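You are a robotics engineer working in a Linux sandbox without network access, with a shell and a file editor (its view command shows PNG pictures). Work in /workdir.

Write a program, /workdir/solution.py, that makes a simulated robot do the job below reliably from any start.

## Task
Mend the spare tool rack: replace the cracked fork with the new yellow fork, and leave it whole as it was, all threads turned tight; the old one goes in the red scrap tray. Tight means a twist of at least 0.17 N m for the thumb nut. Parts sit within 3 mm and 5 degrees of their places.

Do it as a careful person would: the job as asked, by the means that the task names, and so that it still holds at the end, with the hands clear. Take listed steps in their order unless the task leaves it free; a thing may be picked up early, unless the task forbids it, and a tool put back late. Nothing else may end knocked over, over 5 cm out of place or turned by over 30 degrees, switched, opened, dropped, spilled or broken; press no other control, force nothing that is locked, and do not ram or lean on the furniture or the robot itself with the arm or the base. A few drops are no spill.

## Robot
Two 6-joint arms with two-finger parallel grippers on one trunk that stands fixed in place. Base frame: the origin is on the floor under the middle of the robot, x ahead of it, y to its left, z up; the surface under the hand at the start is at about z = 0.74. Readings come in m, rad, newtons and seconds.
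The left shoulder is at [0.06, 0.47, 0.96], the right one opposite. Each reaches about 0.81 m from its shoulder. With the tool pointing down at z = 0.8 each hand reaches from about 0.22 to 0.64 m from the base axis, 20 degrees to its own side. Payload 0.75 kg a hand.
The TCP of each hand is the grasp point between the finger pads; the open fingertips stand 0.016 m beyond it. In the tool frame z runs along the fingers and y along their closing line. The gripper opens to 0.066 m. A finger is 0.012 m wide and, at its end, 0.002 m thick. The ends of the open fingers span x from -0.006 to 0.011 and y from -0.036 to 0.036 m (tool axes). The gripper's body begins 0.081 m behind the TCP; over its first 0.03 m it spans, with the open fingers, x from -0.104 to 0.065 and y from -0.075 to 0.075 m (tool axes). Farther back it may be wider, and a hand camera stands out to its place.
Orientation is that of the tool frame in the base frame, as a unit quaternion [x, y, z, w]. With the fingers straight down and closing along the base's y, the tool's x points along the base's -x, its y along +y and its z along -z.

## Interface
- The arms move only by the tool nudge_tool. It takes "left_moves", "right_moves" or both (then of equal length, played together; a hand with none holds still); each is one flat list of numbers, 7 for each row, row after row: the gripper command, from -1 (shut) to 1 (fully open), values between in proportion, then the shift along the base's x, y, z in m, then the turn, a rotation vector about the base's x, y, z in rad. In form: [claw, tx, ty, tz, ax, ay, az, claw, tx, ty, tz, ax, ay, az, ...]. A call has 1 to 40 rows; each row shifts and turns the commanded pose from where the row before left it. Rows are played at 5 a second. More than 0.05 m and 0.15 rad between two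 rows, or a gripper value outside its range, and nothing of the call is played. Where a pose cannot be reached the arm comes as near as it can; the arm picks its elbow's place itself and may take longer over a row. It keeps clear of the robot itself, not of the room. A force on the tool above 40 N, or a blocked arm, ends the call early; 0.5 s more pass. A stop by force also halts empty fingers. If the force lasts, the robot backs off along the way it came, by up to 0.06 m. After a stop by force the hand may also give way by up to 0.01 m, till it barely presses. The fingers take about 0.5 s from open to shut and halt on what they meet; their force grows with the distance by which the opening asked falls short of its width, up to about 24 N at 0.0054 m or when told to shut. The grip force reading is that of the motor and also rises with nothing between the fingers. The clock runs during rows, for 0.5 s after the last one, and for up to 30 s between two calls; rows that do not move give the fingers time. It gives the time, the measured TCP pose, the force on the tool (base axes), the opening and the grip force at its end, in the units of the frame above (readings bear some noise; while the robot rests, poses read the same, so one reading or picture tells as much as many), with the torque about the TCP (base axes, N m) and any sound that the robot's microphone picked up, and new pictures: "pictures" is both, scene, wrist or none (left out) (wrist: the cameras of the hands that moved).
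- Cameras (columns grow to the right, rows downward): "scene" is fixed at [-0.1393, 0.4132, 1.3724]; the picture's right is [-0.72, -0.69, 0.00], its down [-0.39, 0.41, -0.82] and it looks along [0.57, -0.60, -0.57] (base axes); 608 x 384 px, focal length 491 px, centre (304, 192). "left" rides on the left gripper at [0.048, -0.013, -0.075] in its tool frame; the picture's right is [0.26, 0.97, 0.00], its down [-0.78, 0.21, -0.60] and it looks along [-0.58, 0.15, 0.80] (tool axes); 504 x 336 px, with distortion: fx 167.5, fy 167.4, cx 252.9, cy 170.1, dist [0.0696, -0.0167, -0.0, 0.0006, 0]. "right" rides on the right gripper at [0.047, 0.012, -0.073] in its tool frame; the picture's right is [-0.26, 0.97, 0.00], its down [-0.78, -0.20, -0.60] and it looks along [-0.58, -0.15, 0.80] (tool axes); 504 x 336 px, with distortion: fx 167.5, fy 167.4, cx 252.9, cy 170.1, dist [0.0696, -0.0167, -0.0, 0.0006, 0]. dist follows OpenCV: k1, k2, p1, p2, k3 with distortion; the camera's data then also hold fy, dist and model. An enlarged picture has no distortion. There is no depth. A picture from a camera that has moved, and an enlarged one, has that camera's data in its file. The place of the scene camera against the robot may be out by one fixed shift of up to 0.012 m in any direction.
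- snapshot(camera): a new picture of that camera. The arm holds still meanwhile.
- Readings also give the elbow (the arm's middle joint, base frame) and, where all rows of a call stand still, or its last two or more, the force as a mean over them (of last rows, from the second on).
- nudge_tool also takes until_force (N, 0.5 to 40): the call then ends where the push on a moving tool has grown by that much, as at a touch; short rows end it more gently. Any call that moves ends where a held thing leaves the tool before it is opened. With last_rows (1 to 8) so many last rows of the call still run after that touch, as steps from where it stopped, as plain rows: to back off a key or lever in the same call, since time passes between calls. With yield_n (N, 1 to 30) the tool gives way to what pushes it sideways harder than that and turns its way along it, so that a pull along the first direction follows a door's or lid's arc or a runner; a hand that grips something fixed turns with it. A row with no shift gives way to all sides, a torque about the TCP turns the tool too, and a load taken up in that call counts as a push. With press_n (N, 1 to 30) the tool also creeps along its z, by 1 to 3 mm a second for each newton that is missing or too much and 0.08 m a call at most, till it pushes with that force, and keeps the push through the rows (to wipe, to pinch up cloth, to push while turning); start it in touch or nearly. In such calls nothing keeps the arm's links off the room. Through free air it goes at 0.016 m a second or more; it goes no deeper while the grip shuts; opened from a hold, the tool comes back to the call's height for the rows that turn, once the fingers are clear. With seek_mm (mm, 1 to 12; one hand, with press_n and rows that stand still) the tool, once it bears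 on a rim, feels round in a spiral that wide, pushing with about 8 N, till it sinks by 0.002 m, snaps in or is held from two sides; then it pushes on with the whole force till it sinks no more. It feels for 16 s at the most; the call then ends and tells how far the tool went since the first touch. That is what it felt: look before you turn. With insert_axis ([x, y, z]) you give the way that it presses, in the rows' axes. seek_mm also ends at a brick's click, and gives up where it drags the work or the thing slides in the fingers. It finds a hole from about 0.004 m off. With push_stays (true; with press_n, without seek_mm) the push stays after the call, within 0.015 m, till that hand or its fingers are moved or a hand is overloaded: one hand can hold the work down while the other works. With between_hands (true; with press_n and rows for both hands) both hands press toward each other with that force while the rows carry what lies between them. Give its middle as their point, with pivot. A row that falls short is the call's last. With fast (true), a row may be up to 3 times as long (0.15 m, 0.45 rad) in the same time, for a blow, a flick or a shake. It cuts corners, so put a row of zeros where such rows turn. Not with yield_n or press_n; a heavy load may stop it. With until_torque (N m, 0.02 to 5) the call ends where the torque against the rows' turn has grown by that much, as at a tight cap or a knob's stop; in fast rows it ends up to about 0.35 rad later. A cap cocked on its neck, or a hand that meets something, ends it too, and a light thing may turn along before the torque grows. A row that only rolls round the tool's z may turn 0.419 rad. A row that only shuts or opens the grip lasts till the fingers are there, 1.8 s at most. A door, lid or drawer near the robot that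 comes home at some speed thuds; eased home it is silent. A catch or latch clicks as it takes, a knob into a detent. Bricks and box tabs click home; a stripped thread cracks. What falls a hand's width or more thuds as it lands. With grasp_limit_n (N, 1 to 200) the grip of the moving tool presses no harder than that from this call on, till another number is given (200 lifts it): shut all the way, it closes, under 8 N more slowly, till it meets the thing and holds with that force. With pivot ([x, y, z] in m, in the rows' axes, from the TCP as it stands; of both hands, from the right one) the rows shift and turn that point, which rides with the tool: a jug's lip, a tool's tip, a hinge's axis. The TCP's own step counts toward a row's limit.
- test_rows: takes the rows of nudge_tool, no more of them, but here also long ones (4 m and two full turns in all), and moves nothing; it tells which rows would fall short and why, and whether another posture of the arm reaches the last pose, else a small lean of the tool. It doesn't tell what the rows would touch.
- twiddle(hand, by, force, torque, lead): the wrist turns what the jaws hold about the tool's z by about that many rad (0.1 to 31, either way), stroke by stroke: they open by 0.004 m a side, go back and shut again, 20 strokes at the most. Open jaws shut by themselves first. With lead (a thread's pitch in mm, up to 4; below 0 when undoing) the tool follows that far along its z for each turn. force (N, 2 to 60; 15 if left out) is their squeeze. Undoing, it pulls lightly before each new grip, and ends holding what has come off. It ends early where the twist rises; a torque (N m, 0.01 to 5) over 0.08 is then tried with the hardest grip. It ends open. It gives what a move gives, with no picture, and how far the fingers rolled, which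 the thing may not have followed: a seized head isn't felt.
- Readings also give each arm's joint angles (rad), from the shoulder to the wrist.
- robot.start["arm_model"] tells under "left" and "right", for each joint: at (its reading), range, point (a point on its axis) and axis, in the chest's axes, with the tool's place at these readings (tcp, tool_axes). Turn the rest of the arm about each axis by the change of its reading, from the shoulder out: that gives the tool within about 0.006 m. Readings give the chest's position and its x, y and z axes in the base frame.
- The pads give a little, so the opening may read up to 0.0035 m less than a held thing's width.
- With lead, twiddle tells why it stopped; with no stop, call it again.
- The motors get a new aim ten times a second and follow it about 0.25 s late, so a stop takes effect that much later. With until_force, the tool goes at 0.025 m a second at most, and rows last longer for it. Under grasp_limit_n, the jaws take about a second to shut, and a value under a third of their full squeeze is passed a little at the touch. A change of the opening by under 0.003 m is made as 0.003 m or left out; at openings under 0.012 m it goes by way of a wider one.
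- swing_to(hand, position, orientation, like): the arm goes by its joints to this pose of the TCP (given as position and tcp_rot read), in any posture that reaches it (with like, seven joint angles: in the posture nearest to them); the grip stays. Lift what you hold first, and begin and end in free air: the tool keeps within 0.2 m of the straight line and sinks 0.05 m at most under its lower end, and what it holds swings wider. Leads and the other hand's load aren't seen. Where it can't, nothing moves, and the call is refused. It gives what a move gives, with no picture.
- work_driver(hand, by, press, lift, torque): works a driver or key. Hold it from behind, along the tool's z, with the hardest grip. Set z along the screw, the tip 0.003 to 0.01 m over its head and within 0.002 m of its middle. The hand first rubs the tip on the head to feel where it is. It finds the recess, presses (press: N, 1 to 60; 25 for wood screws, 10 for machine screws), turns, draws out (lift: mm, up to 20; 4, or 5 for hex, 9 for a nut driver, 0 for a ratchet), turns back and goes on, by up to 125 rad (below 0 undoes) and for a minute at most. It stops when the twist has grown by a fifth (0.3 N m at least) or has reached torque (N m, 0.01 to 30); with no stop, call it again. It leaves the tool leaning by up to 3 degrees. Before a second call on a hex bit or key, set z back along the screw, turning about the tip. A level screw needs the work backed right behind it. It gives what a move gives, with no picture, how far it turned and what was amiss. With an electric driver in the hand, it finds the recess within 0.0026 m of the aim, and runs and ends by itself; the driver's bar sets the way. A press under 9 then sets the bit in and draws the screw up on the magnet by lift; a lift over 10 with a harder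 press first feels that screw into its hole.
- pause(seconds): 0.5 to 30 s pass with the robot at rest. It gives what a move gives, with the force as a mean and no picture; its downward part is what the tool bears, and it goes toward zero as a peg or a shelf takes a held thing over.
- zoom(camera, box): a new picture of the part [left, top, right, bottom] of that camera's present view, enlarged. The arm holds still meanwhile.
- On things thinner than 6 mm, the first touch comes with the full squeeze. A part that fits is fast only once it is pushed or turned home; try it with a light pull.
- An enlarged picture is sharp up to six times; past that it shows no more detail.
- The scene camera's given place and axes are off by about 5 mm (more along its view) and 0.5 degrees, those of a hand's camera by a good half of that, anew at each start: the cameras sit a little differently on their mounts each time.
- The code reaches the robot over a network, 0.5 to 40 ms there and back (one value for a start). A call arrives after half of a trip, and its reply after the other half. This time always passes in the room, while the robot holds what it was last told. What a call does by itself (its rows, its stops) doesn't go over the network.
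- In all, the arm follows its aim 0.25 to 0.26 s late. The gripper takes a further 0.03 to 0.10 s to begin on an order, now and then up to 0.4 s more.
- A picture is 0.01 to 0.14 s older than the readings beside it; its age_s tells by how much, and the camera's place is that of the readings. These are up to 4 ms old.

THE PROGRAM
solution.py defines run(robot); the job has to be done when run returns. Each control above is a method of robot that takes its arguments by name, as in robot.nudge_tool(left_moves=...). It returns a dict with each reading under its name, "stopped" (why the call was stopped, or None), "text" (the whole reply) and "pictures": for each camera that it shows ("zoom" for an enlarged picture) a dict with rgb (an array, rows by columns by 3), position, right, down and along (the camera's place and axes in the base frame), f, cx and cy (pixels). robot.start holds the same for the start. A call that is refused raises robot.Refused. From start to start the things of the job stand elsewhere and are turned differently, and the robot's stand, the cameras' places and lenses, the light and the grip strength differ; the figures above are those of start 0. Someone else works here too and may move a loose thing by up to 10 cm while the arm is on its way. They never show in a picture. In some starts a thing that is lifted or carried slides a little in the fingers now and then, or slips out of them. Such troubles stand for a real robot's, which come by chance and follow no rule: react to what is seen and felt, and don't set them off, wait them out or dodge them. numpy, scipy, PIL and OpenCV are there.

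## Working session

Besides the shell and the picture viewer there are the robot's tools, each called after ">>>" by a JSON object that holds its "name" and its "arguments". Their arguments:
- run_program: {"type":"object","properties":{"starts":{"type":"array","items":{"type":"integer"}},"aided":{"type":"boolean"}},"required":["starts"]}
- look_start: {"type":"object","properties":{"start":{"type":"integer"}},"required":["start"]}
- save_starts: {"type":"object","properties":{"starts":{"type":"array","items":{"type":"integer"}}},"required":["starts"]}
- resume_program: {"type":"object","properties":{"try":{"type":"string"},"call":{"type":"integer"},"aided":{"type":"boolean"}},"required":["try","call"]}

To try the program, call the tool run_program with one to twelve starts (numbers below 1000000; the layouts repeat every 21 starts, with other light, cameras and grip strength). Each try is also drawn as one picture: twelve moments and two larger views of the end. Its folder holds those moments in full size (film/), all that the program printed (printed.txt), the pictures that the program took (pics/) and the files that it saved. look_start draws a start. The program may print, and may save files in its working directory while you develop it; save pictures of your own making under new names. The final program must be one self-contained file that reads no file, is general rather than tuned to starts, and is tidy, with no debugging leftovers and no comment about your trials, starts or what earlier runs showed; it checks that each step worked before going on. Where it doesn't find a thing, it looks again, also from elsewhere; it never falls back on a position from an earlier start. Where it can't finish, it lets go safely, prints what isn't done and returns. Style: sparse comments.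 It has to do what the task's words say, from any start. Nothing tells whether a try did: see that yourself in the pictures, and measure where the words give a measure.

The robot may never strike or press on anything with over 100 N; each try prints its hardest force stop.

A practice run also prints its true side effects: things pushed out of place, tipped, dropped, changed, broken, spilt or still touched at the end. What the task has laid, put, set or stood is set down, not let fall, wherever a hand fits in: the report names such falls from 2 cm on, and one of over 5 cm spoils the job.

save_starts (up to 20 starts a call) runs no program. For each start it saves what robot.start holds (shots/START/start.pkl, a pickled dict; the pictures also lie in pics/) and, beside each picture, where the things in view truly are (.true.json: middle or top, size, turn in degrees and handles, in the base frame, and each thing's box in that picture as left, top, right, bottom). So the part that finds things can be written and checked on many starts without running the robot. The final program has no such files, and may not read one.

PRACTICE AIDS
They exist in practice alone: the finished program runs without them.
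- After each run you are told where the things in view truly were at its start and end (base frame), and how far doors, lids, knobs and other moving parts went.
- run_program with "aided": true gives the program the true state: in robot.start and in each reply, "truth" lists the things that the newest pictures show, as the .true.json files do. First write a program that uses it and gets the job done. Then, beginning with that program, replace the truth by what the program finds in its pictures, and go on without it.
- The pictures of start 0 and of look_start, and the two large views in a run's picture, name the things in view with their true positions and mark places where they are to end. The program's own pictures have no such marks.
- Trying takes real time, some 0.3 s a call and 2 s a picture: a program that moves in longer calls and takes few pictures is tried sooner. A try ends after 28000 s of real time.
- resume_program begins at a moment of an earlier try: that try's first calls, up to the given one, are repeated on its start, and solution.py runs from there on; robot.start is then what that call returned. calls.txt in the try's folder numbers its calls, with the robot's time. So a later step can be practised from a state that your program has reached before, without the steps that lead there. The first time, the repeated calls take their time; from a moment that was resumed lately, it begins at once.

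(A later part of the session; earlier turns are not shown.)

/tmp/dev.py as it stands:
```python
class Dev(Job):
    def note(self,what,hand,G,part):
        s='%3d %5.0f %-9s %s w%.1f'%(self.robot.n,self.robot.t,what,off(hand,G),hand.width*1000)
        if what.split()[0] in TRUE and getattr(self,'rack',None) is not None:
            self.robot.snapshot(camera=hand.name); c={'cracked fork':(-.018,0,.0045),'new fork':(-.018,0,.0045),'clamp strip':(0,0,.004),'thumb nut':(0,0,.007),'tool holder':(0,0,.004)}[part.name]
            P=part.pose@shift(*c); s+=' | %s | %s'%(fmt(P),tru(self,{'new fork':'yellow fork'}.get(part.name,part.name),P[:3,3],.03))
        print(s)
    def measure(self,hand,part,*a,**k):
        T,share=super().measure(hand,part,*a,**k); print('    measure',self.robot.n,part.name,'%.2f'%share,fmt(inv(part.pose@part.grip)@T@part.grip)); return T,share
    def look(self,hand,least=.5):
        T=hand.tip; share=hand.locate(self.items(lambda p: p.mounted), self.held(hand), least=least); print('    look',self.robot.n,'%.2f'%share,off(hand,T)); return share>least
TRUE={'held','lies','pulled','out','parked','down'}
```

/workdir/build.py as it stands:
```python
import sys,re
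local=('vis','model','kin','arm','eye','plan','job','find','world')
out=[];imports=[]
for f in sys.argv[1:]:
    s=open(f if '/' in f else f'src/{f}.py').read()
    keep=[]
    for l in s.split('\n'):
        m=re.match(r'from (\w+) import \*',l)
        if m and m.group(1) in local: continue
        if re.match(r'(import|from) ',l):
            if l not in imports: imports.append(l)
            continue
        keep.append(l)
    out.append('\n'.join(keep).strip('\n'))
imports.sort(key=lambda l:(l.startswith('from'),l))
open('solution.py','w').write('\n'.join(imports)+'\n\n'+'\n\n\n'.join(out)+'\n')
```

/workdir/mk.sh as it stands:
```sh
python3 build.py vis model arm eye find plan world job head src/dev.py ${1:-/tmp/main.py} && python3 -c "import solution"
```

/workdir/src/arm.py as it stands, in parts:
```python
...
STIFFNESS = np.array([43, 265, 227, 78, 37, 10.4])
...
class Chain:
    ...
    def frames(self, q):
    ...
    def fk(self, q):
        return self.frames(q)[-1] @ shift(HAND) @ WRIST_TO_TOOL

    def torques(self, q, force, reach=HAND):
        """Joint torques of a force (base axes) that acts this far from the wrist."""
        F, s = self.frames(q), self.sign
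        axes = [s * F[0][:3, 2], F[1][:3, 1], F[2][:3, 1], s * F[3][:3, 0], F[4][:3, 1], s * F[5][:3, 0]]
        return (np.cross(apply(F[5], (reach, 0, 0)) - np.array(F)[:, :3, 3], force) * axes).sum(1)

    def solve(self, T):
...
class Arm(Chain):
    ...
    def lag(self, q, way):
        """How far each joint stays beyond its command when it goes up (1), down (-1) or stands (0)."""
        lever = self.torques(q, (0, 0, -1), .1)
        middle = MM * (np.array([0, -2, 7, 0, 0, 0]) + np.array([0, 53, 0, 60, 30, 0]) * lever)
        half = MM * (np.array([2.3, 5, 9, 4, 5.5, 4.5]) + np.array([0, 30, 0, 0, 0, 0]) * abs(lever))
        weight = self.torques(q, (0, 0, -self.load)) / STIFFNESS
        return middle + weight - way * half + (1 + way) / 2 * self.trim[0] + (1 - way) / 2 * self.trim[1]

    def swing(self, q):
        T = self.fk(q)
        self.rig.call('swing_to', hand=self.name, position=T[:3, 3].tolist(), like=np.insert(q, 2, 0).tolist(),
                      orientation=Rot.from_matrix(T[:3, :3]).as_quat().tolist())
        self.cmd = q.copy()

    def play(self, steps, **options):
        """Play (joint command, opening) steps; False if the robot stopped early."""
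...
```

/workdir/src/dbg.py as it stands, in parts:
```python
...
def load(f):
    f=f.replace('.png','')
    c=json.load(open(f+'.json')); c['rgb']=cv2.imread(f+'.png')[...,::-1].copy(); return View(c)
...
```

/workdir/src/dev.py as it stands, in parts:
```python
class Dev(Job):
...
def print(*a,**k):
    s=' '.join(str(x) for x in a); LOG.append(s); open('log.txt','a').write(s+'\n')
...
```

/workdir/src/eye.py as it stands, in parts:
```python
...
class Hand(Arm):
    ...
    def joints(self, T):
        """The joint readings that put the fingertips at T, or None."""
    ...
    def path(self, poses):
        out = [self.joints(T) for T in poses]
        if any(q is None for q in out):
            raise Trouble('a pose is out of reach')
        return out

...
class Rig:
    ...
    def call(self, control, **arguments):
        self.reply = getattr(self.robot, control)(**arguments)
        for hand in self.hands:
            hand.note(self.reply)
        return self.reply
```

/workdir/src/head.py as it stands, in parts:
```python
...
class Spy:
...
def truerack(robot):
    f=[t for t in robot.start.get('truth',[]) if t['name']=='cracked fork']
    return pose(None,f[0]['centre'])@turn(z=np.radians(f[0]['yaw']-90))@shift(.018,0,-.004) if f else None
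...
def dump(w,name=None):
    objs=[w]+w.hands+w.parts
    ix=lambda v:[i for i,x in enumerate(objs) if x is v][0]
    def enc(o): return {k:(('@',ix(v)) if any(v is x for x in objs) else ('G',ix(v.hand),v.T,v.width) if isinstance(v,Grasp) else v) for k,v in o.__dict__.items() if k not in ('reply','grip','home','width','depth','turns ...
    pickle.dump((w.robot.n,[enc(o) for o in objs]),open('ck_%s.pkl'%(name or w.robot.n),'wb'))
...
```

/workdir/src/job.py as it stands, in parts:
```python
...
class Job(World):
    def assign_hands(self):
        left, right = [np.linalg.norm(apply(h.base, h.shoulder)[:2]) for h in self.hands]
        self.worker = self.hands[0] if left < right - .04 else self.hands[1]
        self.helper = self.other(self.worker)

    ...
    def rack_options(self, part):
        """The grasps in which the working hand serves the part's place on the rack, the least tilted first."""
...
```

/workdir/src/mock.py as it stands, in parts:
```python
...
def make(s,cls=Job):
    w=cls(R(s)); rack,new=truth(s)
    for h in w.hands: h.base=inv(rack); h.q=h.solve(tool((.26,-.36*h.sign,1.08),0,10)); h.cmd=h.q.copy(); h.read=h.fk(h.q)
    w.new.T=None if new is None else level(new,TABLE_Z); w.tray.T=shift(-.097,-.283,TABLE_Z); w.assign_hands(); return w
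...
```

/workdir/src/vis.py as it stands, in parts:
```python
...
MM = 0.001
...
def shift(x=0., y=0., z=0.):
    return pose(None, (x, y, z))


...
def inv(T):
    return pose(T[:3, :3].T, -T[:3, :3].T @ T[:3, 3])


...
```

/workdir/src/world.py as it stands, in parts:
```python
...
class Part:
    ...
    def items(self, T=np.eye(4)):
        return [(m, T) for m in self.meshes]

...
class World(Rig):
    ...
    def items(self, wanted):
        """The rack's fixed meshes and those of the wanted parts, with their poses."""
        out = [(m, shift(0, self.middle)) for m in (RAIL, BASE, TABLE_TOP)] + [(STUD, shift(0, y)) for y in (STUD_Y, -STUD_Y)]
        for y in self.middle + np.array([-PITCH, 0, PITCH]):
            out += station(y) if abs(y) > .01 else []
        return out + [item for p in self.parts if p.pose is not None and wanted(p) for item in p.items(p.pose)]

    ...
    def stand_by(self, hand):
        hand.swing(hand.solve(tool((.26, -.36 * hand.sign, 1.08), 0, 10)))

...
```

```bash
cd /workdir && cat > /tmp/t.py <<'E'
import sys; sys.path.insert(0,'src')
from mock import *
d=pickle.load(open('runs/022_start1/data.pkl','rb')); h=make(1).worker
for tag,q0,c0,aim,way,c,q,e,tr in d[:40]:
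    print('%-6s'%tag,'want',(aim-q0)*1000,'miss',(q-aim)*1000,'e',e*1000)
E
python3 /tmp/t.py
```

```text
up     want [  3.4   0.4  15.7  -5.4 -41.5  10.1] miss [ 0.7  4.1 -6.5 -4.8  9.3  2.2] e [ 0.1  0.8 -0.2]
far0   want [ -0.7  -3.3  31.8   4.2 -35.1   1.8] miss [-1.6  0.3 -2.6  4.   2.8 -2.5] e [-0.   0.1  0.5]
far-4  want [  1.6   0.5  14.7  -4.4 -15.5   4.4] miss [-0.4 -0.8  5.2 -0.6 -2.1  0.2] e [-0.3  0.8 -1.2]
wait   want [0. 0. 0. 0. 0. 0.] miss [ 0.3  0.8  1.7 -0.   0.4  0.4] e [-0.4  0.2 -1. ]
up     want [  4.9  -5.6 -37.4   0.9  38.1  -1.4] miss [ 1.3 -7.1  8.7 -2.5 -0.5  3.7] e [-1.4  1.2  1. ]
dn6    want [-1.3  7.2 -2.3  2.4 -6.  -2.7] miss [ 0.5 -2.3  1.7  3.4 -1.3  2.3] e [-0.8 -0.6  0.6]
dn4    want [-0.5  2.5  4.6 -3.6 -5.2 -1.3] miss [-1.6 -1.2  6.4  2.1 -8.7  1.3] e [ 0.5 -0.  -1.3]
dn2    want [ 1.6  1.5 -0.2 -2.2  2.3 -0.3] miss [-0.3  5.1  3.  -1.7  4.1  0.2] e [-0.7  1.5 -3.8]
dn0    want [  0.3  -4.8   3.1   1.5 -10.5   0.8] miss [ 0.5 -4.1  8.5  2.2 -2.1  0.7] e [-1.5  0.5 -0.6]
dn-2   want [-0.5  4.5 -2.5 -2.3 -4.2  0.3] miss [-1.6  2.3 -2.2  2.3 -0.9  0.2] e [ 0.7 -0.2 -0.6]
dn-4   want [ 1.6 -1.9  8.2 -2.5 -5.4  0.8] miss [ 0.5 -2.7  5.3 -2.  -1.7 -0.9] e [-0.5  0.7 -0.2]
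wait   want [0. 0. 0. 0. 0. 0.] miss [ 0.2 -1.1  1.2 -0.2 -0.2  0.3] e [-0.2  0.1  0.2]
up     want [-10.    0.1 -40.2   4.6  37.5 -14.4] miss [ 1.7 -0.5  4.9 -2.2 -3.4  0.5] e [-0.5 -0.1 -1.2]
far0   want [ -1.7   1.5  20.1   1.5 -22.3   3.5] miss [-0.  -1.4  5.8  2.6 -2.7 -5.8] e [-0.9  0.2 -1.2]
far-4  want [ 0.   2.2  6.1 -3.  -9.9  7.8] miss [ 0.3 -0.6  2.5 -2.2  2.   2.6] e [-0.5  0.9 -0.5]
wait   want [0. 0. 0. 0. 0. 0.] miss [ 0.4 -0.1  3.1 -1.5 -1.5  1. ] e [-0.2  0.3 -0.9]
up     want [  1.4  -1.3 -42.3   4.4  38.   -7.3] miss [ 2.6 -0.  -5.2 -1.   4.9  1.9] e [-0.7 -0.9  1.6]
dn6    want [ -2.6   0.2  11.6   0.9 -11.3  -0.9] miss [ 0.9 -2.  -2.3 -0.9  0.8  0.6] e [ 0.  -0.5  1.8]
dn4    want [-0.9  2.2  8.6  0.7 -7.3  0.4] miss [-1.3 -0.5  5.2  0.9 -4.1 -0.8] e [ 0.1  0.6 -1.4]
dn2    want [ 1.3  0.7  1.  -1.1 -2.3  1.8] miss [ 1.1 -0.5  9.8 -3.7 -7.2 -1.3] e [-0.3  0.6 -2.7]
dn0    want [-1.1  0.8 -3.7  3.5  0.9  2.3] miss [-1.8  0.2  1.8  4.1 -1.7 -4. ] e [ 0.   0.2 -0.8]
dn-2   want [ 1.8  0.1  4.3 -4.3 -4.6  5. ] miss [ 0.6  0.2 -1.  -3.3  3.1 -1.3] e [-0.   0.5  0.2]
dn-4   want [-0.6  0.2  6.9  3.1 -9.4  2.3] miss [ 0.4 -0.5  8.6 -3.7 -5.9 -0. ] e [-0.1  0.8 -2.3]
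wait   want [0. 0. 0. 0. 0. 0.] miss [ 0.1 -0.7  2.2  0.1 -1.3  0.3] e [-0.2  0.1 -0.3]
up     want [ -1.3  -3.9 -42.1   4.7  43.1  -6.7] miss [ 1.2 -2.2  4.4 -2.5 -4.1  1.9] e [-0.1 -0.  -0.1]
far0   want [ -1.2   3.3  20.5   1.8 -21.6   2.1] miss [ 0.3 -0.7  1.9  0.8 -3.3 -1.4] e [-0.1 -0.5 -0.2]
far-4  want [-0.3  1.5 10.1 -1.2 -9.3  3.4] miss [ 0.3  0.6  6.7 -2.3 -6.6 -0.4] e [ 0.1  0.3 -2.3]
wait   want [0. 0. 0. 0. 0. 0.] miss [ 1.1 -0.2  3.3 -1.5 -1.3  1.6] e [-0.5  0.1 -0.9]
up     want [  2.2  13.  -72.8   4.6  57.3  -5.3] miss [ 2.8  1.3 -0.   2.6  0.6 -7.4] e [-1.5 -1.4 -0.8]
dn6    want [-2.8 -1.2  6.5 -2.8 -7.1  8.4] miss [-0.9 -1.7  3.7  2.3 -2.7 -0.7] e [-0.2  0.2 -0.3]
dn4    want [ 0.9  1.8  2.8 -2.5 -3.8  1.7] miss [ 2.   0.6  6.4 -2.5 -6.   1.2] e [-0.5 -0.4 -2.2]
dn2    want [-2.  -0.4 -0.   2.3 -0.5 -0.2] miss [ 0.5 -2.4  2.9  3.7 -2.7 -1.7] e [-0.8 -0.7  0.3]
dn0    want [-0.5  2.7  3.3 -3.8 -3.7  2.7] miss [-0.2 -0.5  3.9  1.  -5.7 -3.6] e [ 0.1 -0.3 -0.9]
dn-2   want [ 0.2  0.8  2.2 -1.2 -0.7  4.6] miss [-0.4  2.8  1.3 -5.3 -0.1  4.6] e [ 0.7  1.1 -1.8]
dn-4   want [ 0.4 -2.5  4.8  5.1 -6.2 -3.6] miss [ 0.3  2.6  1.4 -2.2  2.9  4.7] e [-0.4  0.9 -1.9]
wait   want [0. 0. 0. 0. 0. 0.] miss [ 0.4 -2.8  3.4 -0.2 -3.3  0.8] e [-0.2 -0.1  0.5]
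up     want [ -1.1  -1.1 -42.6   3.5  39.  -11.9] miss [-0.8 -3.4 -5.1  5.6  4.4 -6.3] e [-0.5 -0.5  3.2]
far0   want [  0.8   4.1  30.6  -6.2 -30.3  10.3] miss [  2.5  -5.   13.8   1.8 -12.5  -2.1] e [-1.5 -1.  -1.6]
far-4  want [-2.5  5.6 -1.7 -2.2 -0.2  4.1] miss [-1.4  0.  -6.   2.2  2.2 -0.2] e [ 0.8 -0.4  1.8]
wait   want [0. 0. 0. 0. 0. 0.] miss [-0.4  0.4  0.7  0.  -1.1 -0.3] e [ 0.2  0.1 -0.4]
```

```bash
cd /workdir && cat > /tmp/t.py <<'E'
import sys; sys.path.insert(0,'src')
from mock import *
d=pickle.load(open('runs/022_start1/data.pkl','rb')); w=make(1); h=w.worker
print({k:v for k,v in w.robot.start.items() if k.startswith('left')})
print(np.round(d[5][6]*57.3))
for tag,q0,c0,aim,way,c,q,e,tr in d[15:48]:
    print('%-6s'%tag,' '.join('%6.1f'%x for x in (c-c0)*1000),'| dq',' '.join('%6.1f'%x for x in(q-q0)*1000),'| q-c',' '.join('%6.1f'%x for x in(q-c)*1000))
q=d[20][6]; print('model up',h.lag(q,1)*1000,'down',h.lag(q,-1)*1000)
E
python3 /tmp/t.py
```

```text
{'left_position': [0.4285, 0.3899, 1.067], 'left_tcp_rot': [0.001, 1.0, 0.002, -0.005], 'left_ft_force': [-0.6, -0.3, -0.7], 'left_torque': [0.0, 0.03, 0.03], 'left_width': 0.0659, 'left_grasp_force': 0.0, 'left_joint angles': [0.215, 0.066, 0.0, 1.466, -0.002, 1.62, 0.213], 'left_elbow': [0.138, 0.4528, 1.255]}
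[46. 32. 59. -9. 81. 47.]
wait      0.0    0.0    0.0    0.0    0.0    0.0 | dq    0.4   -0.1    3.1   -1.5   -1.5    1.0 | q-c    0.8    4.3    3.7    1.2    6.5   -1.0
up        4.5  -43.4  -54.7    8.7   49.5  -12.8 | dq    4.0   -1.3  -47.5    3.4   42.9   -5.4 | q-c    0.3   46.4   10.8   -4.1   -0.2    6.4
dn6      -4.6   20.7   24.4   -5.0  -17.5    6.4 | dq   -1.7   -1.8    9.3   -0.0  -10.5   -0.3 | q-c    3.2   23.9   -4.3    0.9    6.8   -0.3
dn4      -0.0   21.1    6.3   -0.0   -6.4   -0.3 | dq   -2.3    1.7   13.8    1.6  -11.4   -0.4 | q-c    1.0    4.6    3.2    2.5    1.8   -0.4
dn2       4.6    0.3    6.2   -3.4   -6.4   -0.4 | dq    2.4    0.3   10.8   -4.8   -9.5    0.5 | q-c   -1.2    4.6    7.8    1.2   -1.3    0.5
dn0      -4.6    0.3  -11.9    7.8   -1.7    0.5 | dq   -2.9    1.0   -2.0    7.6   -0.8   -1.7 | q-c    0.5    5.3   17.8    1.0   -0.4   -1.7
dn-2      4.6  -20.5   24.0   -8.2  -11.0    7.8 | dq    2.5    0.4    3.3   -7.6   -1.6    3.7 | q-c   -1.7   26.1   -3.0    1.6    9.0   -5.8
dn-4     -4.6    0.4    5.9    7.8   -6.3   -5.8 | dq   -0.2   -0.3   15.6   -0.6  -15.2    2.2 | q-c    2.7   25.4    6.6   -6.8    0.0    2.2
wait      0.0    0.0    0.0    0.0    0.0    0.0 | dq    0.1   -0.7    2.2    0.1   -1.3    0.3 | q-c    2.8   24.7    8.8   -6.7   -1.3    2.5
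up       -0.8  -25.6  -49.3    1.1   46.9   -8.6 | dq   -0.1   -6.1  -37.7    2.3   39.0   -4.8 | q-c    3.5   44.2   20.4   -5.6   -9.2    6.4
far0      0.0   42.4   42.9   -0.7  -36.7    6.4 | dq   -0.8    2.6   22.4    2.6  -24.9    0.7 | q-c    2.6    4.3   -0.1   -2.3    2.6    0.7
far-4     2.6    0.8   11.9   -8.4  -12.6    0.7 | dq   -0.1    2.1   16.7   -3.5  -15.9    3.0 | q-c   -0.1    5.6    4.7    2.6   -0.7    3.0
wait      0.0    0.0    0.0    0.0    0.0    0.0 | dq    1.1   -0.2    3.3   -1.5   -1.3    1.6 | q-c    1.0    5.4    8.0    1.1   -2.0    4.6
up        5.5   13.3  -80.8    8.8   60.4   -5.2 | dq    5.1   14.3  -72.9    7.2   57.9  -12.7 | q-c    0.5    6.4   16.0   -0.5   -4.5   -2.9
dn6      -4.6  -41.5   24.5   -8.2  -17.5   10.0 | dq   -3.7   -2.9   10.2   -0.5   -9.8    7.7 | q-c    1.4   45.0    1.7    7.2    3.2   -5.2
dn4       4.6   41.7    6.4   -0.2   -6.5   -5.2 | dq    2.9    2.5    9.1   -4.9   -9.8    2.9 | q-c   -0.3    5.7    4.4    2.4   -0.1    2.9
dn2      -4.6  -41.4   -2.6    7.8   -0.5    2.9 | dq   -1.5   -2.8    2.9    6.0   -3.1   -1.9 | q-c    2.8   44.2    9.9    0.6   -2.7   -1.9
dn0       0.0   41.8   15.2   -8.2  -12.4   -1.9 | dq   -0.6    2.2    7.2   -2.9   -9.5   -0.9 | q-c    2.1    4.6    1.9    5.9    0.2   -0.9
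dn-2      2.1    0.3    6.1   -0.2   -0.2    8.2 | dq   -0.2    3.6    3.5   -6.4   -0.8    9.2 | q-c   -0.2    7.9   -0.7   -0.4   -0.3    0.1
dn-4     -0.2  -41.2    6.0    7.8  -12.5    0.1 | dq    0.7    0.2    6.2    2.9   -3.3    1.1 | q-c    0.7   49.3   -0.6   -5.3    8.9    1.1
wait      0.0    0.0    0.0    0.0    0.0    0.0 | dq    0.4   -2.8    3.4   -0.2   -3.3    0.8 | q-c    1.1   46.5    2.7   -5.5    5.6    1.8
up       -2.3   -1.3  -55.9    1.1   49.6  -14.5 | dq   -2.0   -4.5  -47.7    9.1   43.4  -18.1 | q-c    1.5   43.2   10.9    2.5   -0.6   -1.8
far0      4.6   42.2   43.5   -8.7  -36.9   13.0 | dq    3.3   -0.9   44.4   -4.4  -42.8    8.1 | q-c    0.2    0.1   11.8    6.7   -6.6   -6.6
far-4    -4.6    0.7   -5.8   -0.4   -7.0    2.0 | dq   -3.8    5.7   -7.7    0.0    2.0    3.9 | q-c    0.9    5.1   10.0    7.1    2.4   -4.7
wait      0.0    0.0    0.0    0.0    0.0    0.0 | dq   -0.4    0.4    0.7    0.0   -1.1   -0.3 | q-c    0.5    5.5   10.7    7.1    1.3   -5.0
up        4.6  -46.3  -31.9    1.0   41.5  -14.7 | dq    1.5   -7.8  -26.2   -3.1   34.9   -9.5 | q-c   -2.5   44.0   16.4    3.0   -5.3    0.3
dn6      -2.5   41.6   24.5    7.8  -17.5   10.0 | dq   -0.1   13.8    1.4    2.5   -6.0    7.4 | q-c   -0.1   16.2   -6.7   -2.3    6.1   -2.4
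dn4      -0.1  -41.4    6.4   -3.2   -6.5   -2.4 | dq    0.2   -5.3    4.2   -0.3   -4.4    2.5 | q-c    0.2   52.3   -8.9    0.5    8.2    2.5
dn2       0.2    0.2    6.3   -0.3   -6.4    2.5 | dq    0.4   -0.2    8.0   -0.1   -7.8   -0.5 | q-c    0.4   51.9   -7.2    0.8    6.9   -0.5
dn0       0.4    0.3    6.2   -0.1   -6.4   -0.5 | dq   -0.8   -1.8    5.1    1.4   -4.8   -0.3 | q-c   -0.8   49.8   -8.3    2.3    8.4   -0.3
dn-2      2.0    0.3    6.1   -5.0   -6.4   -0.3 | dq    0.2   -0.1    3.8   -1.2   -2.5   -3.3 | q-c   -2.7   49.3  -10.6    6.1   12.3   -3.3
dn-4     -2.7    0.4    6.0   -0.2   -6.3    5.7 | dq   -0.0   -2.8   15.7   -1.1  -15.3    8.3 | q-c   -0.0   46.2   -0.9    5.2    3.3   -0.6
wait      0.0    0.0    0.0    0.0    0.0    0.0 | dq    0.0   -1.9    1.8   -1.5   -1.3    0.3 | q-c   -0.0   44.3    0.9    3.7    2.0   -0.4
model up [-2.3  5.  -2.  -3.1 -5.1 -4.5] down [ 2.3 46.4 16.   4.9  5.9  4.5]
```

```bash
cd /workdir && cat > /tmp/main.py <<'E'
def main(robot):
    w=Dev(Spy(robot)); w.rack=truerack(robot)
    for h in w.hands: h.base=inv(w.rack); w.stand_by(h)
    w.assign_hands(); h=w.worker
    T=shift(z=.10)@w.rack_options(w.old)[0].T
    q=h.joints(T); h.swing(q); data=[]
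    def go(c,tag,rest=1):
        h.play([(c,None)]*(1+rest)); r=w.reply
        data.append((tag,c.copy(),h.q.copy(),np.array(r[h.name+'_joint angles']),h.force.copy(),h.torque.copy(),np.array(r[h.name+'_position']),np.array(r[h.name+'_tcp_rot'])))
    c=q.copy()
    for k in range(16): c[2]+=.004; c[4]-=.004; go(c,'ep')
    for k in range(12): c[2]-=.004; go(c,'e')
    for k in range(12): c[4]+=.004; go(c,'p')
    for k in range(16): c[1]-=.004; go(c,'s')
    for k in range(10): c[0]+=.002; go(c,'w')
    pickle.dump(data,open('data.pkl','wb')); print('ok')
E
sh mk.sh
```

```text
(no output)
```

>>> {"name": "run_program", "arguments": {"starts": [1], "aided": true}}

```text
start 1: the program ran to its end; ended at 67 s after 69 calls; force stops 0; side effects: none; picture: runs/023_start1/film.png
truly, at the start (base frame, m): yellow fork middle [0.447, 0.211, 0.849], turned 90.0 degrees; clamp strip middle [0.465, 0.211, 0.858], turned -90.0 degrees; spare tool holder middle [0.408, 0.211, 0.849], turned -90.0 degrees; yellow fork middle [0.368, 0.323, 0.744], turned -36.0 degrees; clamp strip middle [0.465, 0.103, 0.858], turned -90.0 degrees; spare tool holder middle [0.408, 0.103, 0.849], turned -90.0 degrees; yellow fork middle [0.447, -0.006, 0.849], turned 90.0 degrees; clamp strip middle [0.465, -0.006, 0.858], turned -90.0 degrees; spare tool holder middle [0.408, -0.006, 0.849], turned -90.0 degrees; thumb nut middle [0.465, 0.234, 0.869], turned -90.0 degrees; thumb nut middle [0.465, 0.19, 0.869], turned -90.0 degrees; thumb nut middle [0.465, 0.125, 0.869], turned -90.0 degrees; thumb nut middle [0.465, 0.081, 0.869], turned -90.0 degrees; thumb nut middle [0.465, 0.017, 0.869], turned -90.0 degrees; thumb nut middle [0.465, -0.027, 0.869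], turned -90.0 degrees; cracked fork middle [0.447, 0.103, 0.849], turned 90.0 degrees
truly, at the end (base frame, m): yellow fork middle [0.447, 0.211, 0.849], turned 90.0 degrees; clamp strip middle [0.465, 0.211, 0.858], turned -90.0 degrees; spare tool holder middle [0.408, 0.211, 0.849], turned -90.0 degrees; yellow fork middle [0.368, 0.323, 0.744], turned -36.0 degrees; clamp strip middle [0.465, 0.103, 0.858], turned -90.0 degrees; spare tool holder middle [0.408, 0.103, 0.849], turned -90.0 degrees; yellow fork middle [0.447, -0.006, 0.849], turned 90.0 degrees; clamp strip middle [0.465, -0.006, 0.858], turned -90.0 degrees; spare tool holder middle [0.408, -0.006, 0.849], turned -90.0 degrees; thumb nut middle [0.465, 0.234, 0.869], turned -90.0 degrees; thumb nut middle [0.465, 0.19, 0.869], turned -90.0 degrees; thumb nut middle [0.465, 0.125, 0.869], turned -90.0 degrees; thumb nut middle [0.465, 0.081, 0.869], turned -90.0 degrees; thumb nut middle [0.465, 0.017, 0.869], turned -90.0 degrees; thumb nut middle [0.465, -0.027, 0.869], turned -90.0 degrees; cracked fork middle [0.447, 0.103, 0.849], turned 90.0 degrees
ok | cpu 0
```

```bash
cd /workdir && cat > /tmp/t.py <<'E'
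import sys; sys.path.insert(0,'src')
from mock import *
d=pickle.load(open('runs/023_start1/data.pkl','rb')); w=make(1); h=w.worker
def tau(q,F,M):
    Fr,s=h.frames(q),h.sign
    axes = np.array([s * Fr[0][:3, 2], Fr[1][:3, 1], Fr[2][:3, 1], s * Fr[3][:3, 0], Fr[4][:3, 1], s * Fr[5][:3, 0]])
    return h.torques(q,F)+axes@M
f=lambda v:' '.join('%5.1f'%x for x in v)
for tag,c,q,j,F,M,p,r in d:
    print('%-2s'%tag,f((q-c)*1000),'| j',f((np.delete(j,2)-c)[[1,2,4]]*1000),'| tau/k',f((tau(q,F,M)/STIFFNESS*1000)[[0,1,2,4]]))
E
python3 /tmp/t.py
```

```text
ep  -1.7   7.9   7.0   2.7   7.0   1.1 | j   9.7   4.3   8.2 | tau/k -11.1   0.1   6.2  40.3
ep  -1.0   8.4   2.3   2.3   8.6   4.0 | j   9.7   0.3  10.2 | tau/k  -7.8  -3.0   1.1  22.8
ep  -1.6   9.2  -0.4   3.7   6.1   1.8 | j   9.7  -1.7   5.2 | tau/k  -8.1 -10.6 -12.7 -25.6
ep  -1.2   9.3  -1.5   3.6   7.2   2.7 | j   9.7  -2.7   7.2 | tau/k -10.4  -9.8 -11.2 -20.2
ep  -1.1   9.5  -1.8   3.4   7.4   3.5 | j  11.7  -2.7   6.2 | tau/k  -0.3  -7.6 -10.3 -23.4
ep  -1.2  12.1  -6.3   2.2  10.4  -0.3 | j  12.7  -5.7   8.2 | tau/k  -7.3  -0.9   5.1  32.6
ep   0.1  11.6  -6.6   0.5  10.0   1.9 | j  12.7  -7.7  11.2 | tau/k  -5.2  -8.2  -9.9 -19.5
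ep   0.3  10.9  -0.8   0.4   7.8   1.3 | j  12.7  -4.7   9.2 | tau/k   5.8  -8.2 -11.0 -25.0
ep   0.3  10.7  -1.5   0.2   8.7   1.8 | j  12.7  -4.7  10.2 | tau/k   7.2  -9.7 -12.7 -28.4
ep   0.4  12.5  -6.2   0.2  11.7   2.1 | j  12.7  -7.7  10.2 | tau/k  18.1  -9.8 -11.4 -20.9
ep   0.8  10.7  -1.5  -1.5   7.4   1.9 | j  12.7  -5.7  11.2 | tau/k  -4.1  -9.0 -12.0 -27.0
ep   0.5  11.2  -3.0  -1.6   8.4   2.1 | j  12.7  -6.7  10.2 | tau/k  -2.1  -9.0 -10.9 -21.2
ep   1.2  13.1  -7.1  -1.6  13.6   2.8 | j  12.7  -7.7  12.2 | tau/k  -0.7 -10.1 -12.5 -26.2
ep   0.2  12.4  -4.3  -0.2   9.7   0.6 | j  12.7  -5.7  11.2 | tau/k  -1.3 -11.0 -13.6 -28.9
ep   0.5  11.8  -3.9  -0.4  10.0   1.5 | j  12.7  -6.7  11.2 | tau/k   2.4 -10.5 -12.9 -26.8
ep   0.6  13.7  -8.7  -0.5  13.0   1.8 | j  14.7  -8.7  12.2 | tau/k   4.4  -9.3 -10.5 -18.3
e    0.9  12.8  -2.0  -2.3   7.1   3.0 | j  14.7  -4.7   8.2 | tau/k  -0.8  -5.3  -5.9  -7.2
e    0.9  12.9   2.5  -2.3   6.5   3.1 | j  14.7  -0.7   8.2 | tau/k   3.0  -0.7   5.9  34.7
e    0.3  13.0   7.5  -0.9   0.8   0.7 | j  14.7   5.3   1.2 | tau/k   1.1  -3.4  -4.9 -10.0
e    0.3  13.5  10.3  -0.8   1.5   0.6 | j  14.7   9.3   1.2 | tau/k   0.9   6.0  17.0  65.1
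e    0.1  13.2  10.3  -1.1   0.3   2.3 | j  14.7   7.3   1.2 | tau/k -23.8   9.6  21.9  79.3
e    0.8  13.4  12.7  -2.6   0.5   3.2 | j  14.7  10.3   3.2 | tau/k -22.6   6.7  19.8  80.8
e    1.4  14.2  10.4  -2.8   3.0   3.2 | j  14.7   8.3   3.2 | tau/k  -8.0   7.3  19.7  78.4
e    0.4  13.9  11.2  -1.2   2.0   1.7 | j  16.7   7.3   3.2 | tau/k  -6.4   4.0  15.7  71.9
e    1.1  14.4  11.1  -1.3   3.0   2.0 | j  16.7   8.3   3.2 | tau/k -13.4   8.8  22.3  87.4
e    1.7  14.1  14.6  -3.3  -6.0   3.7 | j  16.7  12.3  -3.8 | tau/k  11.1  -3.2  -6.1 -16.3
e    1.8  14.4  18.1  -3.3  -5.8   3.8 | j  16.7  14.3  -3.8 | tau/k  -2.0   6.3  14.6  54.4
e    1.9  15.3  13.3  -3.3  -0.6   4.8 | j  16.7  11.3   0.2 | tau/k  -4.9   6.7  20.6  82.4
p    1.9  15.7  11.5  -3.2  -3.3   4.6 | j  16.7   9.3  -2.8 | tau/k   2.0   1.3   7.9  34.4
p    1.9  15.7  11.5  -3.2  -7.3   4.6 | j  16.7   9.3  -6.8 | tau/k  -4.4  -2.0  -0.1   7.1
p    0.9  15.3  12.4   1.5  -7.8   2.5 | j  16.7   9.3  -6.8 | tau/k -17.8   4.5   9.7  31.8
p    0.8  15.5  12.0   1.7  -8.9   2.1 | j  16.7   9.3  -7.8 | tau/k   8.0   2.8   5.3  14.6
p    1.7  14.3  13.4   0.1 -11.5   3.2 | j  16.7   9.3  -9.8 | tau/k  -2.4   1.3   4.1  12.9
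p    1.5  14.0  14.2   0.1 -16.0   3.1 | j  16.7   9.3 -13.8 | tau/k   3.4  -2.0  -7.2 -37.5
p    1.8  15.7  11.2  -1.9  -4.3   2.5 | j  16.7   9.3  -3.8 | tau/k -18.5   9.0  19.6  69.2
p    2.0  15.8  10.4  -1.6  -2.0   2.0 | j  16.7   8.3  -0.8 | tau/k -17.8   8.5  20.2  73.8
p    2.5  14.7  12.3  -3.3  -8.0   3.1 | j  16.7   8.3  -4.8 | tau/k  -4.3   0.3   2.4  13.1
p    1.3  16.5   8.5   3.0  -4.8   0.1 | j  18.7   8.3  -5.8 | tau/k   5.0   4.2  12.5  46.7
p    1.7  16.2   9.5   0.1  -3.4   4.6 | j  18.7   8.3  -2.8 | tau/k  -9.5   5.4  15.0  56.6
p    0.8  15.9   9.6   1.8  -6.2   1.3 | j  18.7   6.3  -4.8 | tau/k  12.3  -1.4  -1.8  -2.8
s    1.4  19.9   9.3   0.4  -4.4   2.0 | j  22.7   6.3  -2.8 | tau/k -10.9   6.5  15.3  54.3
s    1.4  23.8   8.9   0.5  -1.1   1.7 | j  26.7   6.3   0.2 | tau/k -17.2   9.8  18.0  57.4
s    1.2  27.0   6.4  -2.3  -0.5   1.7 | j  30.7   1.3   4.2 | tau/k -15.1   4.3   5.4  15.9
s    1.6  31.3   5.4  -2.4   0.3   2.0 | j  34.7   1.3   4.2 | tau/k -17.5   5.3   8.2  20.6
s    1.4  37.0   1.6   0.6   5.2   2.8 | j  38.7   1.3   4.2 | tau/k   5.0   0.3  -9.5 -46.7
s    1.4  39.6   3.5  -0.8   3.2   1.1 | j  40.7   1.3   4.2 | tau/k   2.7   1.5  -6.9 -40.4
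s    0.8  43.4   1.9   0.7   3.4   0.2 | j  44.7   1.3   2.2 | tau/k   8.7  -3.3 -19.2 -87.7
s    1.4  45.7   4.9  -1.0  -2.0   1.5 | j  48.7   1.3   0.2 | tau/k   7.0   0.7 -14.5 -79.8
s    0.9  46.1   4.4   0.3  -2.0   2.5 | j  47.7   2.3   0.2 | tau/k  12.5  -2.6 -20.5 -98.6
s    0.9  45.0   4.9   0.4  -0.4   2.1 | j  47.7   2.3   0.2 | tau/k   6.9   3.4 -10.9 -71.0
s    1.4  44.8   6.5  -1.1  -2.1   0.7 | j  48.7   2.3   0.2 | tau/k  20.1   0.3 -16.9 -89.3
s    1.3  46.8   3.6  -1.2   0.2   2.1 | j  47.7   2.3   0.2 | tau/k  19.5  -0.0 -15.7 -82.4
s    0.9  43.1   5.2   0.1  -1.1   1.1 | j  44.7   2.3   0.2 | tau/k  20.7  -2.7 -19.7 -96.1
s    1.5  41.3   8.1  -1.7  -2.2   3.9 | j  42.7   6.3  -2.8 | tau/k  30.0  -5.1 -24.8 -111.8
s    1.0  44.0   8.4  -0.2  -2.8   3.1 | j  45.7   8.3  -2.8 | tau/k  13.7   1.7 -13.1 -78.5
s    0.9  41.3  11.3  -0.2  -4.8   0.9 | j  43.7   8.3  -2.8 | tau/k  19.5  -2.8 -21.7 -103.8
w   -1.1  41.2  10.7  -0.1  -4.1   0.8 | j  42.7   8.3  -2.8 | tau/k   9.8   4.2  -6.3 -50.4
w   -0.8  41.8   8.7  -0.5  -2.4   2.8 | j  42.7   8.3  -2.8 | tau/k  15.5   0.5 -13.9 -75.7
w   -0.2  39.9  11.5  -1.1  -5.7   5.9 | j  42.7   8.3  -2.8 | tau/k   7.0   1.0 -11.1 -63.1
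w   -0.9  39.2  13.2  -1.3  -6.4   7.4 | j  42.7   9.3  -2.8 | tau/k   4.5   0.9 -10.2 -59.1
w   -1.1  37.7  13.9  -2.8  -7.0   5.4 | j  40.7   9.3  -2.8 | tau/k  -5.0   2.8  -9.5 -61.4
w   -1.4  38.7  10.9  -1.3  -3.6   4.4 | j  40.7   8.3  -2.8 | tau/k  -3.5   8.5   6.2  -1.3
w   -2.1  36.9  12.7  -1.5  -6.3   3.9 | j  40.7   8.3  -2.8 | tau/k   4.6   6.4   2.5 -13.3
w    0.3  38.1   9.5  -2.0  -3.9   6.1 | j  40.7   8.3  -2.8 | tau/k  -3.3   7.1   3.0 -12.9
w   -1.4  37.8   8.8  -0.6  -1.3   7.8 | j  38.7   6.3   0.2 | tau/k   5.4  11.1  12.6  23.1
w   -3.1  36.7   8.0   1.3  -1.3   1.7 | j  38.7   4.3   0.2 | tau/k  -8.6  11.9  14.7  33.3
```

```bash
cd /workdir && cat > /tmp/t.py <<'E'
import sys; sys.path.insert(0,'src')
from mock import *
d=pickle.load(open('runs/023_start1/data.pkl','rb')); w=make(1); h=w.worker
R_=[]
for tag,c,q,j,F,M,p,r in d:
    T=h.fk(np.delete(j,2)); R_.append(np.r_[p-T[:3,3],(Rot.from_quat(r)*Rot.from_matrix(T[:3,:3]).inv()).as_rotvec()]*1000)
np.set_printoptions(precision=2)
R_=np.array(R_); print(R_.mean(0),R_.std(0))
for tag,c,q,j,F,M,p,r in d[16:40]:
    T=h.fk(c); print(tag,np.round((np.delete(j,2)-c)*1000,1),(p-T[:3,3])*1000,F)
import glob; print(open(sorted(glob.glob('runs/021_start1/pics/*zoom.json'))[-1]).read()[:600])
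E
python3 /tmp/t.py
```

```text
[-0.14  0.3   0.22 -0.12 -0.85  0.94] [0.18 0.2  0.4  1.05 1.12 0.96]
e [ 0.3 14.7 -4.7 -1.   8.2  2.2] [-0.74  0.79 -6.33] [ 2.  -2.   3.2]
e [ 0.3 14.7 -0.7 -1.   8.2  2.2] [-1.39  1.46 -7.84] [-4.7  4.1  0.7]
e [ 0.3 14.7  5.3 -1.   1.2  2.2] [-1.44  1.53 -9.46] [ 2.1 -2.1  2.1]
e [ 1.3 14.7  9.3 -1.   1.2  2.2] [ -1.98   2.1  -10.68] [-9.6  9.  -3. ]
e [ 1.3 14.7  7.3 -1.   1.2  2.2] [ -1.71   1.96 -10.5 ] [-10.1  12.1  -4.8]
e [ 1.3 14.7 10.3 -1.   3.2  2.2] [ -2.15   2.32 -11.32] [-10.   11.8  -3.1]
e [ 1.3 14.7  8.3 -1.   3.2  2.2] [ -2.28   2.07 -11.15] [-10.4  10.6  -3.4]
e [ 1.3 16.7  7.3 -1.   3.2  2.2] [ -2.11   2.23 -11.28] [-9.1  9.1 -1.5]
e [ 1.3 16.7  8.3 -1.   3.2  2.2] [ -2.43   2.07 -11.52] [-11.3  12.1  -4.2]
e [ 1.3 16.7 12.3 -1.  -3.8  2.2] [ -1.75   1.32 -12.26] [ 2.6 -3.7  2.1]
e [ 1.3 16.7 14.3 -1.  -3.8  2.2] [ -2.36   1.86 -13.6 ] [-7.5  7.3 -3.1]
e [ 1.3 16.7 11.3 -1.   0.2  2.2] [ -2.27   1.79 -12.65] [-11.9  11.8  -3.6]
p [ 1.3 16.7  9.3 -1.  -2.8  2.2] [ -1.65   1.1  -12.2 ] [-5.5  5.  -0.9]
p [ 1.3 16.7  9.3 -1.  -6.8  2.2] [ -1.13   0.52 -12.06] [-0.7  1.1  1.1]
p [ 1.3 16.7  9.3  2.  -6.8  0.2] [ -1.51   0.33 -12.22] [-4.3  6.  -2.7]
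p [ 1.3 16.7  9.3  2.  -7.8  0.2] [ -1.29   0.14 -12.18] [-3.3  2.3 -1.8]
p [ 1.3 16.7  9.3  2.  -9.8  0.2] [ -1.27  -0.15 -11.84] [-2.5  2.7 -1.1]
p [  1.3  16.7   9.3   2.  -13.8   0.2] [ -0.75  -0.64 -11.81] [ 3.8 -3.8  0.3]
p [ 1.3 16.7  9.3 -1.  -3.8  0.2] [ -1.62   0.77 -11.98] [-9.2 10.7 -4.8]
p [ 1.3 16.7  8.3 -1.  -0.8  0.2] [ -1.9    0.88 -11.85] [-10.   11.5  -4.6]
p [ 1.3 16.7  8.3 -1.  -4.8  0.2] [ -1.37   0.29 -11.63] [-1.4  1.7  0. ]
p [ 1.3 18.7  8.3  4.  -5.8 -0.8] [ -1.65  -0.19 -11.61] [-7.8  6.9 -2.6]
p [ 1.3 18.7  8.3  2.  -2.8  2.2] [ -1.72   0.42 -11.69] [-8.2  8.8 -3.1]
p [ 1.3 18.7  6.3  2.  -4.8  0.2] [ -1.29   0.13 -11.58] [ 0.  -1.5  0.9]
{"position": [0.4003, 0.0948, 0.9686], "right": [-0.2455, 0.9686, -0.0404], "down": [0.6856, 0.2029, 0.6991], "along": [0.6853, 0.1439, -0.7138], "f": 264.0, "cx": 158.8, "cy": 252.7, "age_s": 0.047}
```

```bash
cd /workdir && cat > /tmp/main.py <<'E'
def main(robot):
    w=Dev(Spy(robot)); w.rack=truerack(robot)
    for h in w.hands: h.base=inv(w.rack); w.stand_by(h)
    w.assign_hands(); h=w.worker
    T=shift(z=.10)@w.rack_options(w.old)[0].T
    q=h.joints(T); h.swing(q); P=h.fk(q); pos=np.zeros(3)
    def show(tag):
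        r=w.reply; c=h.solve(shift(*pos)@P)
        print(tag,pos*1000,'j-c',(np.delete(r['left_joint angles'],2)-c)*1000,'F',h.force)
    def go(tag,*ds,rest=2):
        rows=[]
        for d in ds: rows+=[1.,*[x*MM for x in d],0,0,0]; pos[:]+=np.array(d)*MM
        w.call('nudge_tool',left_moves=rows+[1.,0,0,0,0,0,0]*rest,pictures='none'); show(tag)
    for k in range(3): go('Z',(0,0,0))
    for k in range(12): go('A',(0,0,-.25))
    for k in range(6): go('B',(0,0,-2),(0,0,2))
    for k in range(6): go('D',(0,0,-5),(0,0,5))
    for k in range(12):
        pos[2]+=.00025; h.swing(h.solve(shift(*pos)@P)); show('C')
    for k in range(3): go('Z',(0,0,0))
    print('ok')
E
sh mk.sh
```

```text
(no output)
```

>>> {"name": "run_program", "arguments": {"starts": [1], "aided": true}}

```text
start 1: the program ran to its end; ended at 50 s after 45 calls; force stops 0; side effects: none; picture: runs/024_start1/film.png
truly, at the start (base frame, m): yellow fork middle [0.447, 0.211, 0.849], turned 90.0 degrees; clamp strip middle [0.465, 0.211, 0.858], turned -90.0 degrees; spare tool holder middle [0.408, 0.211, 0.849], turned -90.0 degrees; yellow fork middle [0.368, 0.323, 0.744], turned -36.0 degrees; clamp strip middle [0.465, 0.103, 0.858], turned -90.0 degrees; spare tool holder middle [0.408, 0.103, 0.849], turned -90.0 degrees; yellow fork middle [0.447, -0.006, 0.849], turned 90.0 degrees; clamp strip middle [0.465, -0.006, 0.858], turned -90.0 degrees; spare tool holder middle [0.408, -0.006, 0.849], turned -90.0 degrees; thumb nut middle [0.465, 0.234, 0.869], turned -90.0 degrees; thumb nut middle [0.465, 0.19, 0.869], turned -90.0 degrees; thumb nut middle [0.465, 0.125, 0.869], turned -90.0 degrees; thumb nut middle [0.465, 0.081, 0.869], turned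 -90.0 degrees; thumb nut middle [0.465, 0.017, 0.869], turned -90.0 degrees; thumb nut middle [0.465, -0.027, 0.869], turned -90.0 degrees; cracked fork middle [0.447, 0.103, 0.849], turned 90.0 degrees
truly, at the end (base frame, m): yellow fork middle [0.447, 0.211, 0.849], turned 90.0 degrees; clamp strip middle [0.465, 0.211, 0.858], turned -90.0 degrees; spare tool holder middle [0.408, 0.211, 0.849], turned -90.0 degrees; yellow fork middle [0.368, 0.323, 0.744], turned -36.0 degrees; clamp strip middle [0.465, 0.103, 0.858], turned -90.0 degrees; spare tool holder middle [0.408, 0.103, 0.849], turned -90.0 degrees; yellow fork middle [0.447, -0.006, 0.849], turned 90.0 degrees; clamp strip middle [0.465, -0.006, 0.858], turned -90.0 degrees; spare tool holder middle [0.408, -0.006, 0.849], turned -90.0 degrees; thumb nut middle [0.465, 0.234, 0.869], turned -90.0 degrees; thumb nut middle [0.465, 0.19, 0.869], turned -90.0 degrees; thumb nut middle [0.465, 0.125, 0.869], turned -90.0 degrees; thumb nut middle [0.465, 0.081, 0.869], turned -90.0 degrees; thumb nut middle [0.465, 0.017, 0.869], turned -90.0 degrees; thumb nut middle [0.465, -0.027, 0.869], turned -90.0 degrees; cracked fork middle [0.447, 0.103, 0.849], turned 90.0 degrees
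ok | cpu 0
```

```bash
cd /workdir && cat runs/024_start1/log.txt
```

```text
Z [0. 0. 0.] j-c [-3.7  7.7  8.3  7.   9.2 -6.8] F [-11.5  12.1  -2.3]
Z [0. 0. 0.] j-c [-3.7  9.7  6.3  7.   9.2 -6.8] F [-10.2  11.   -2.2]
Z [0. 0. 0.] j-c [-3.7  9.7  6.3  7.   9.2 -6.8] F [-8.9  9.5 -1.1]
A [ 0.   0.  -0.2] j-c [-3.7  9.6  3.6  7.   8.  -6.9] F [-8.1  9.8 -0.9]
A [ 0.   0.  -0.5] j-c [-3.7  9.6  2.9  7.   8.8 -7. ] F [-8.6  9.2 -1.5]
A [ 0.   0.  -0.8] j-c [-1.7 11.5  2.2  7.   9.5 -5.1] F [-10.1  10.6  -2.1]
A [ 0.  0. -1.] j-c [-1.7 11.4  0.5  7.1 10.3 -5.3] F [-5.6  5.2  0. ]
A [ 0.   0.  -1.2] j-c [-1.7 11.3 -0.2  7.1  9.1 -5.4] F [-5.6  5.5  1.4]
A [ 0.   0.  -1.5] j-c [-1.7 12.2 -0.9  6.1  9.9 -5.5] F [-5.4  4.   0.9]
A [ 0.   0.  -1.8] j-c [-1.7 12.2 -1.6  6.2 10.6 -5.6] F [-0.3 -1.   2.9]
A [ 0.  0. -2.] j-c [-1.7 12.1 -2.3  6.2 10.4 -5.8] F [-0.5 -0.5  2. ]
A [ 0.   0.  -2.3] j-c [-1.7 12.  -2.   6.2 11.2 -5.9] F [-1.4  0.9  2.6]
A [ 0.   0.  -2.5] j-c [-1.7 11.9 -2.7  6.2 11.9 -6. ] F [0.  0.2 2.7]
A [ 0.   0.  -2.8] j-c [-1.7 11.8 -3.4  6.3 10.7 -6.1] F [ 0.2 -0.2  2.2]
A [ 0.  0. -3.] j-c [-1.7 11.7 -4.1  6.3 11.5 -6.2] F [0.4 0.6 1.6]
B [ 0.  0. -3.] j-c [-1.7 13.7 -4.1  6.3  7.5 -6.2] F [ 1.  -0.8  3.5]
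B [ 0.  0. -3.] j-c [-1.7 13.7 -2.1  6.3  4.5 -6.2] F [-0.5  1.9  1.4]
B [ 0.  0. -3.] j-c [-1.7 13.7 -0.1  6.3  4.5 -6.2] F [0.3 0.2 2.3]
B [ 0.  0. -3.] j-c [-1.7 13.7 -0.1  6.3  4.5 -6.2] F [-2.1  1.7  1.7]
B [ 0.  0. -3.] j-c [-1.7 13.7 -0.1  6.3  4.5 -6.2] F [-0.1  1.2  1. ]
B [ 0.  0. -3.] j-c [-1.7 13.7 -0.1  6.3  4.5 -6.2] F [-6.4  7.3 -0.6]
D [ 0.  0. -3.] j-c [-1.7 15.7  1.9  6.3  0.5 -6.2] F [-4.9  5.2 -1.6]
D [ 0.  0. -3.] j-c [-1.7 15.7  1.9  6.3  0.5 -6.2] F [-5.1  5.3 -1.2]
D [ 0.  0. -3.] j-c [-1.7 15.7  2.9  6.3 -0.5 -6.2] F [-5.   6.5 -1.5]
D [ 0.  0. -3.] j-c [-1.7 15.7  2.9  6.3  0.5 -4.2] F [-4.8  4.3 -1.2]
D [ 0.  0. -3.] j-c [-1.7 15.7  2.9  6.3  0.5 -4.2] F [-1.6  2.   1. ]
D [ 0.  0. -3.] j-c [-1.7 15.7  4.9  6.3 -0.5 -2.2] F [-3.8  5.  -2. ]
C [ 0.   0.  -2.8] j-c [-1.7 15.8  5.6  6.3 -1.3 -2.1] F [-4.1  4.5 -1. ]
C [ 0.   0.  -2.5] j-c [-1.7 15.9  6.3  6.2 -1.1 -4. ] F [-6.2  6.1 -2.9]
C [ 0.   0.  -2.2] j-c [-1.7 16.   7.   6.2 -1.8 -3.9] F [-4.7  6.  -2.2]
C [ 0.  0. -2.] j-c [-1.7 16.1  7.7  6.2 -2.6 -3.8] F [-4.8  5.2 -1.8]
C [ 0.   0.  -1.7] j-c [-1.7 16.2  6.4  6.2 -3.4 -3.6] F [-5.8  3.4 -1.1]
C [ 0.   0.  -1.5] j-c [-1.7 18.2  7.1  6.1  1.9 -3.5] F [-12.1  12.1  -5.4]
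C [ 0.   0.  -1.2] j-c [-1.7 18.3  6.8  6.1  1.1 -3.4] F [-10.9  12.1  -4.1]
C [ 0.  0. -1.] j-c [-1.7 18.4  7.5  6.1  0.3 -3.3] F [-9.2 10.8 -4.4]
C [ 0.   0.  -0.7] j-c [-1.7 18.5  8.2  6.  -0.5 -3.1] F [-7.1  7.  -3.2]
C [ 0.   0.  -0.5] j-c [-1.7 18.6  6.9  6.  -1.2 -3. ] F [-7.   7.3 -2.7]
C [ 0.   0.  -0.2] j-c [-1.7 18.6  7.6  6.  -1.  -2.9] F [-7.5  7.8 -2.9]
C [0. 0. 0.] j-c [-1.7 18.7  8.3  6.  -1.8 -2.8] F [-7.7  7.  -3. ]
Z [0. 0. 0.] j-c [-1.7 18.7  6.3  6.  -1.8 -2.8] F [-6.1  6.9 -4.6]
Z [0. 0. 0.] j-c [-1.7 18.7  6.3  6.   0.2 -2.8] F [-6.9  7.1 -3.3]
Z [0. 0. 0.] j-c [-1.7 18.7  6.3  6.   0.2 -2.8] F [-5.9  6.9 -2.8]
ok
```

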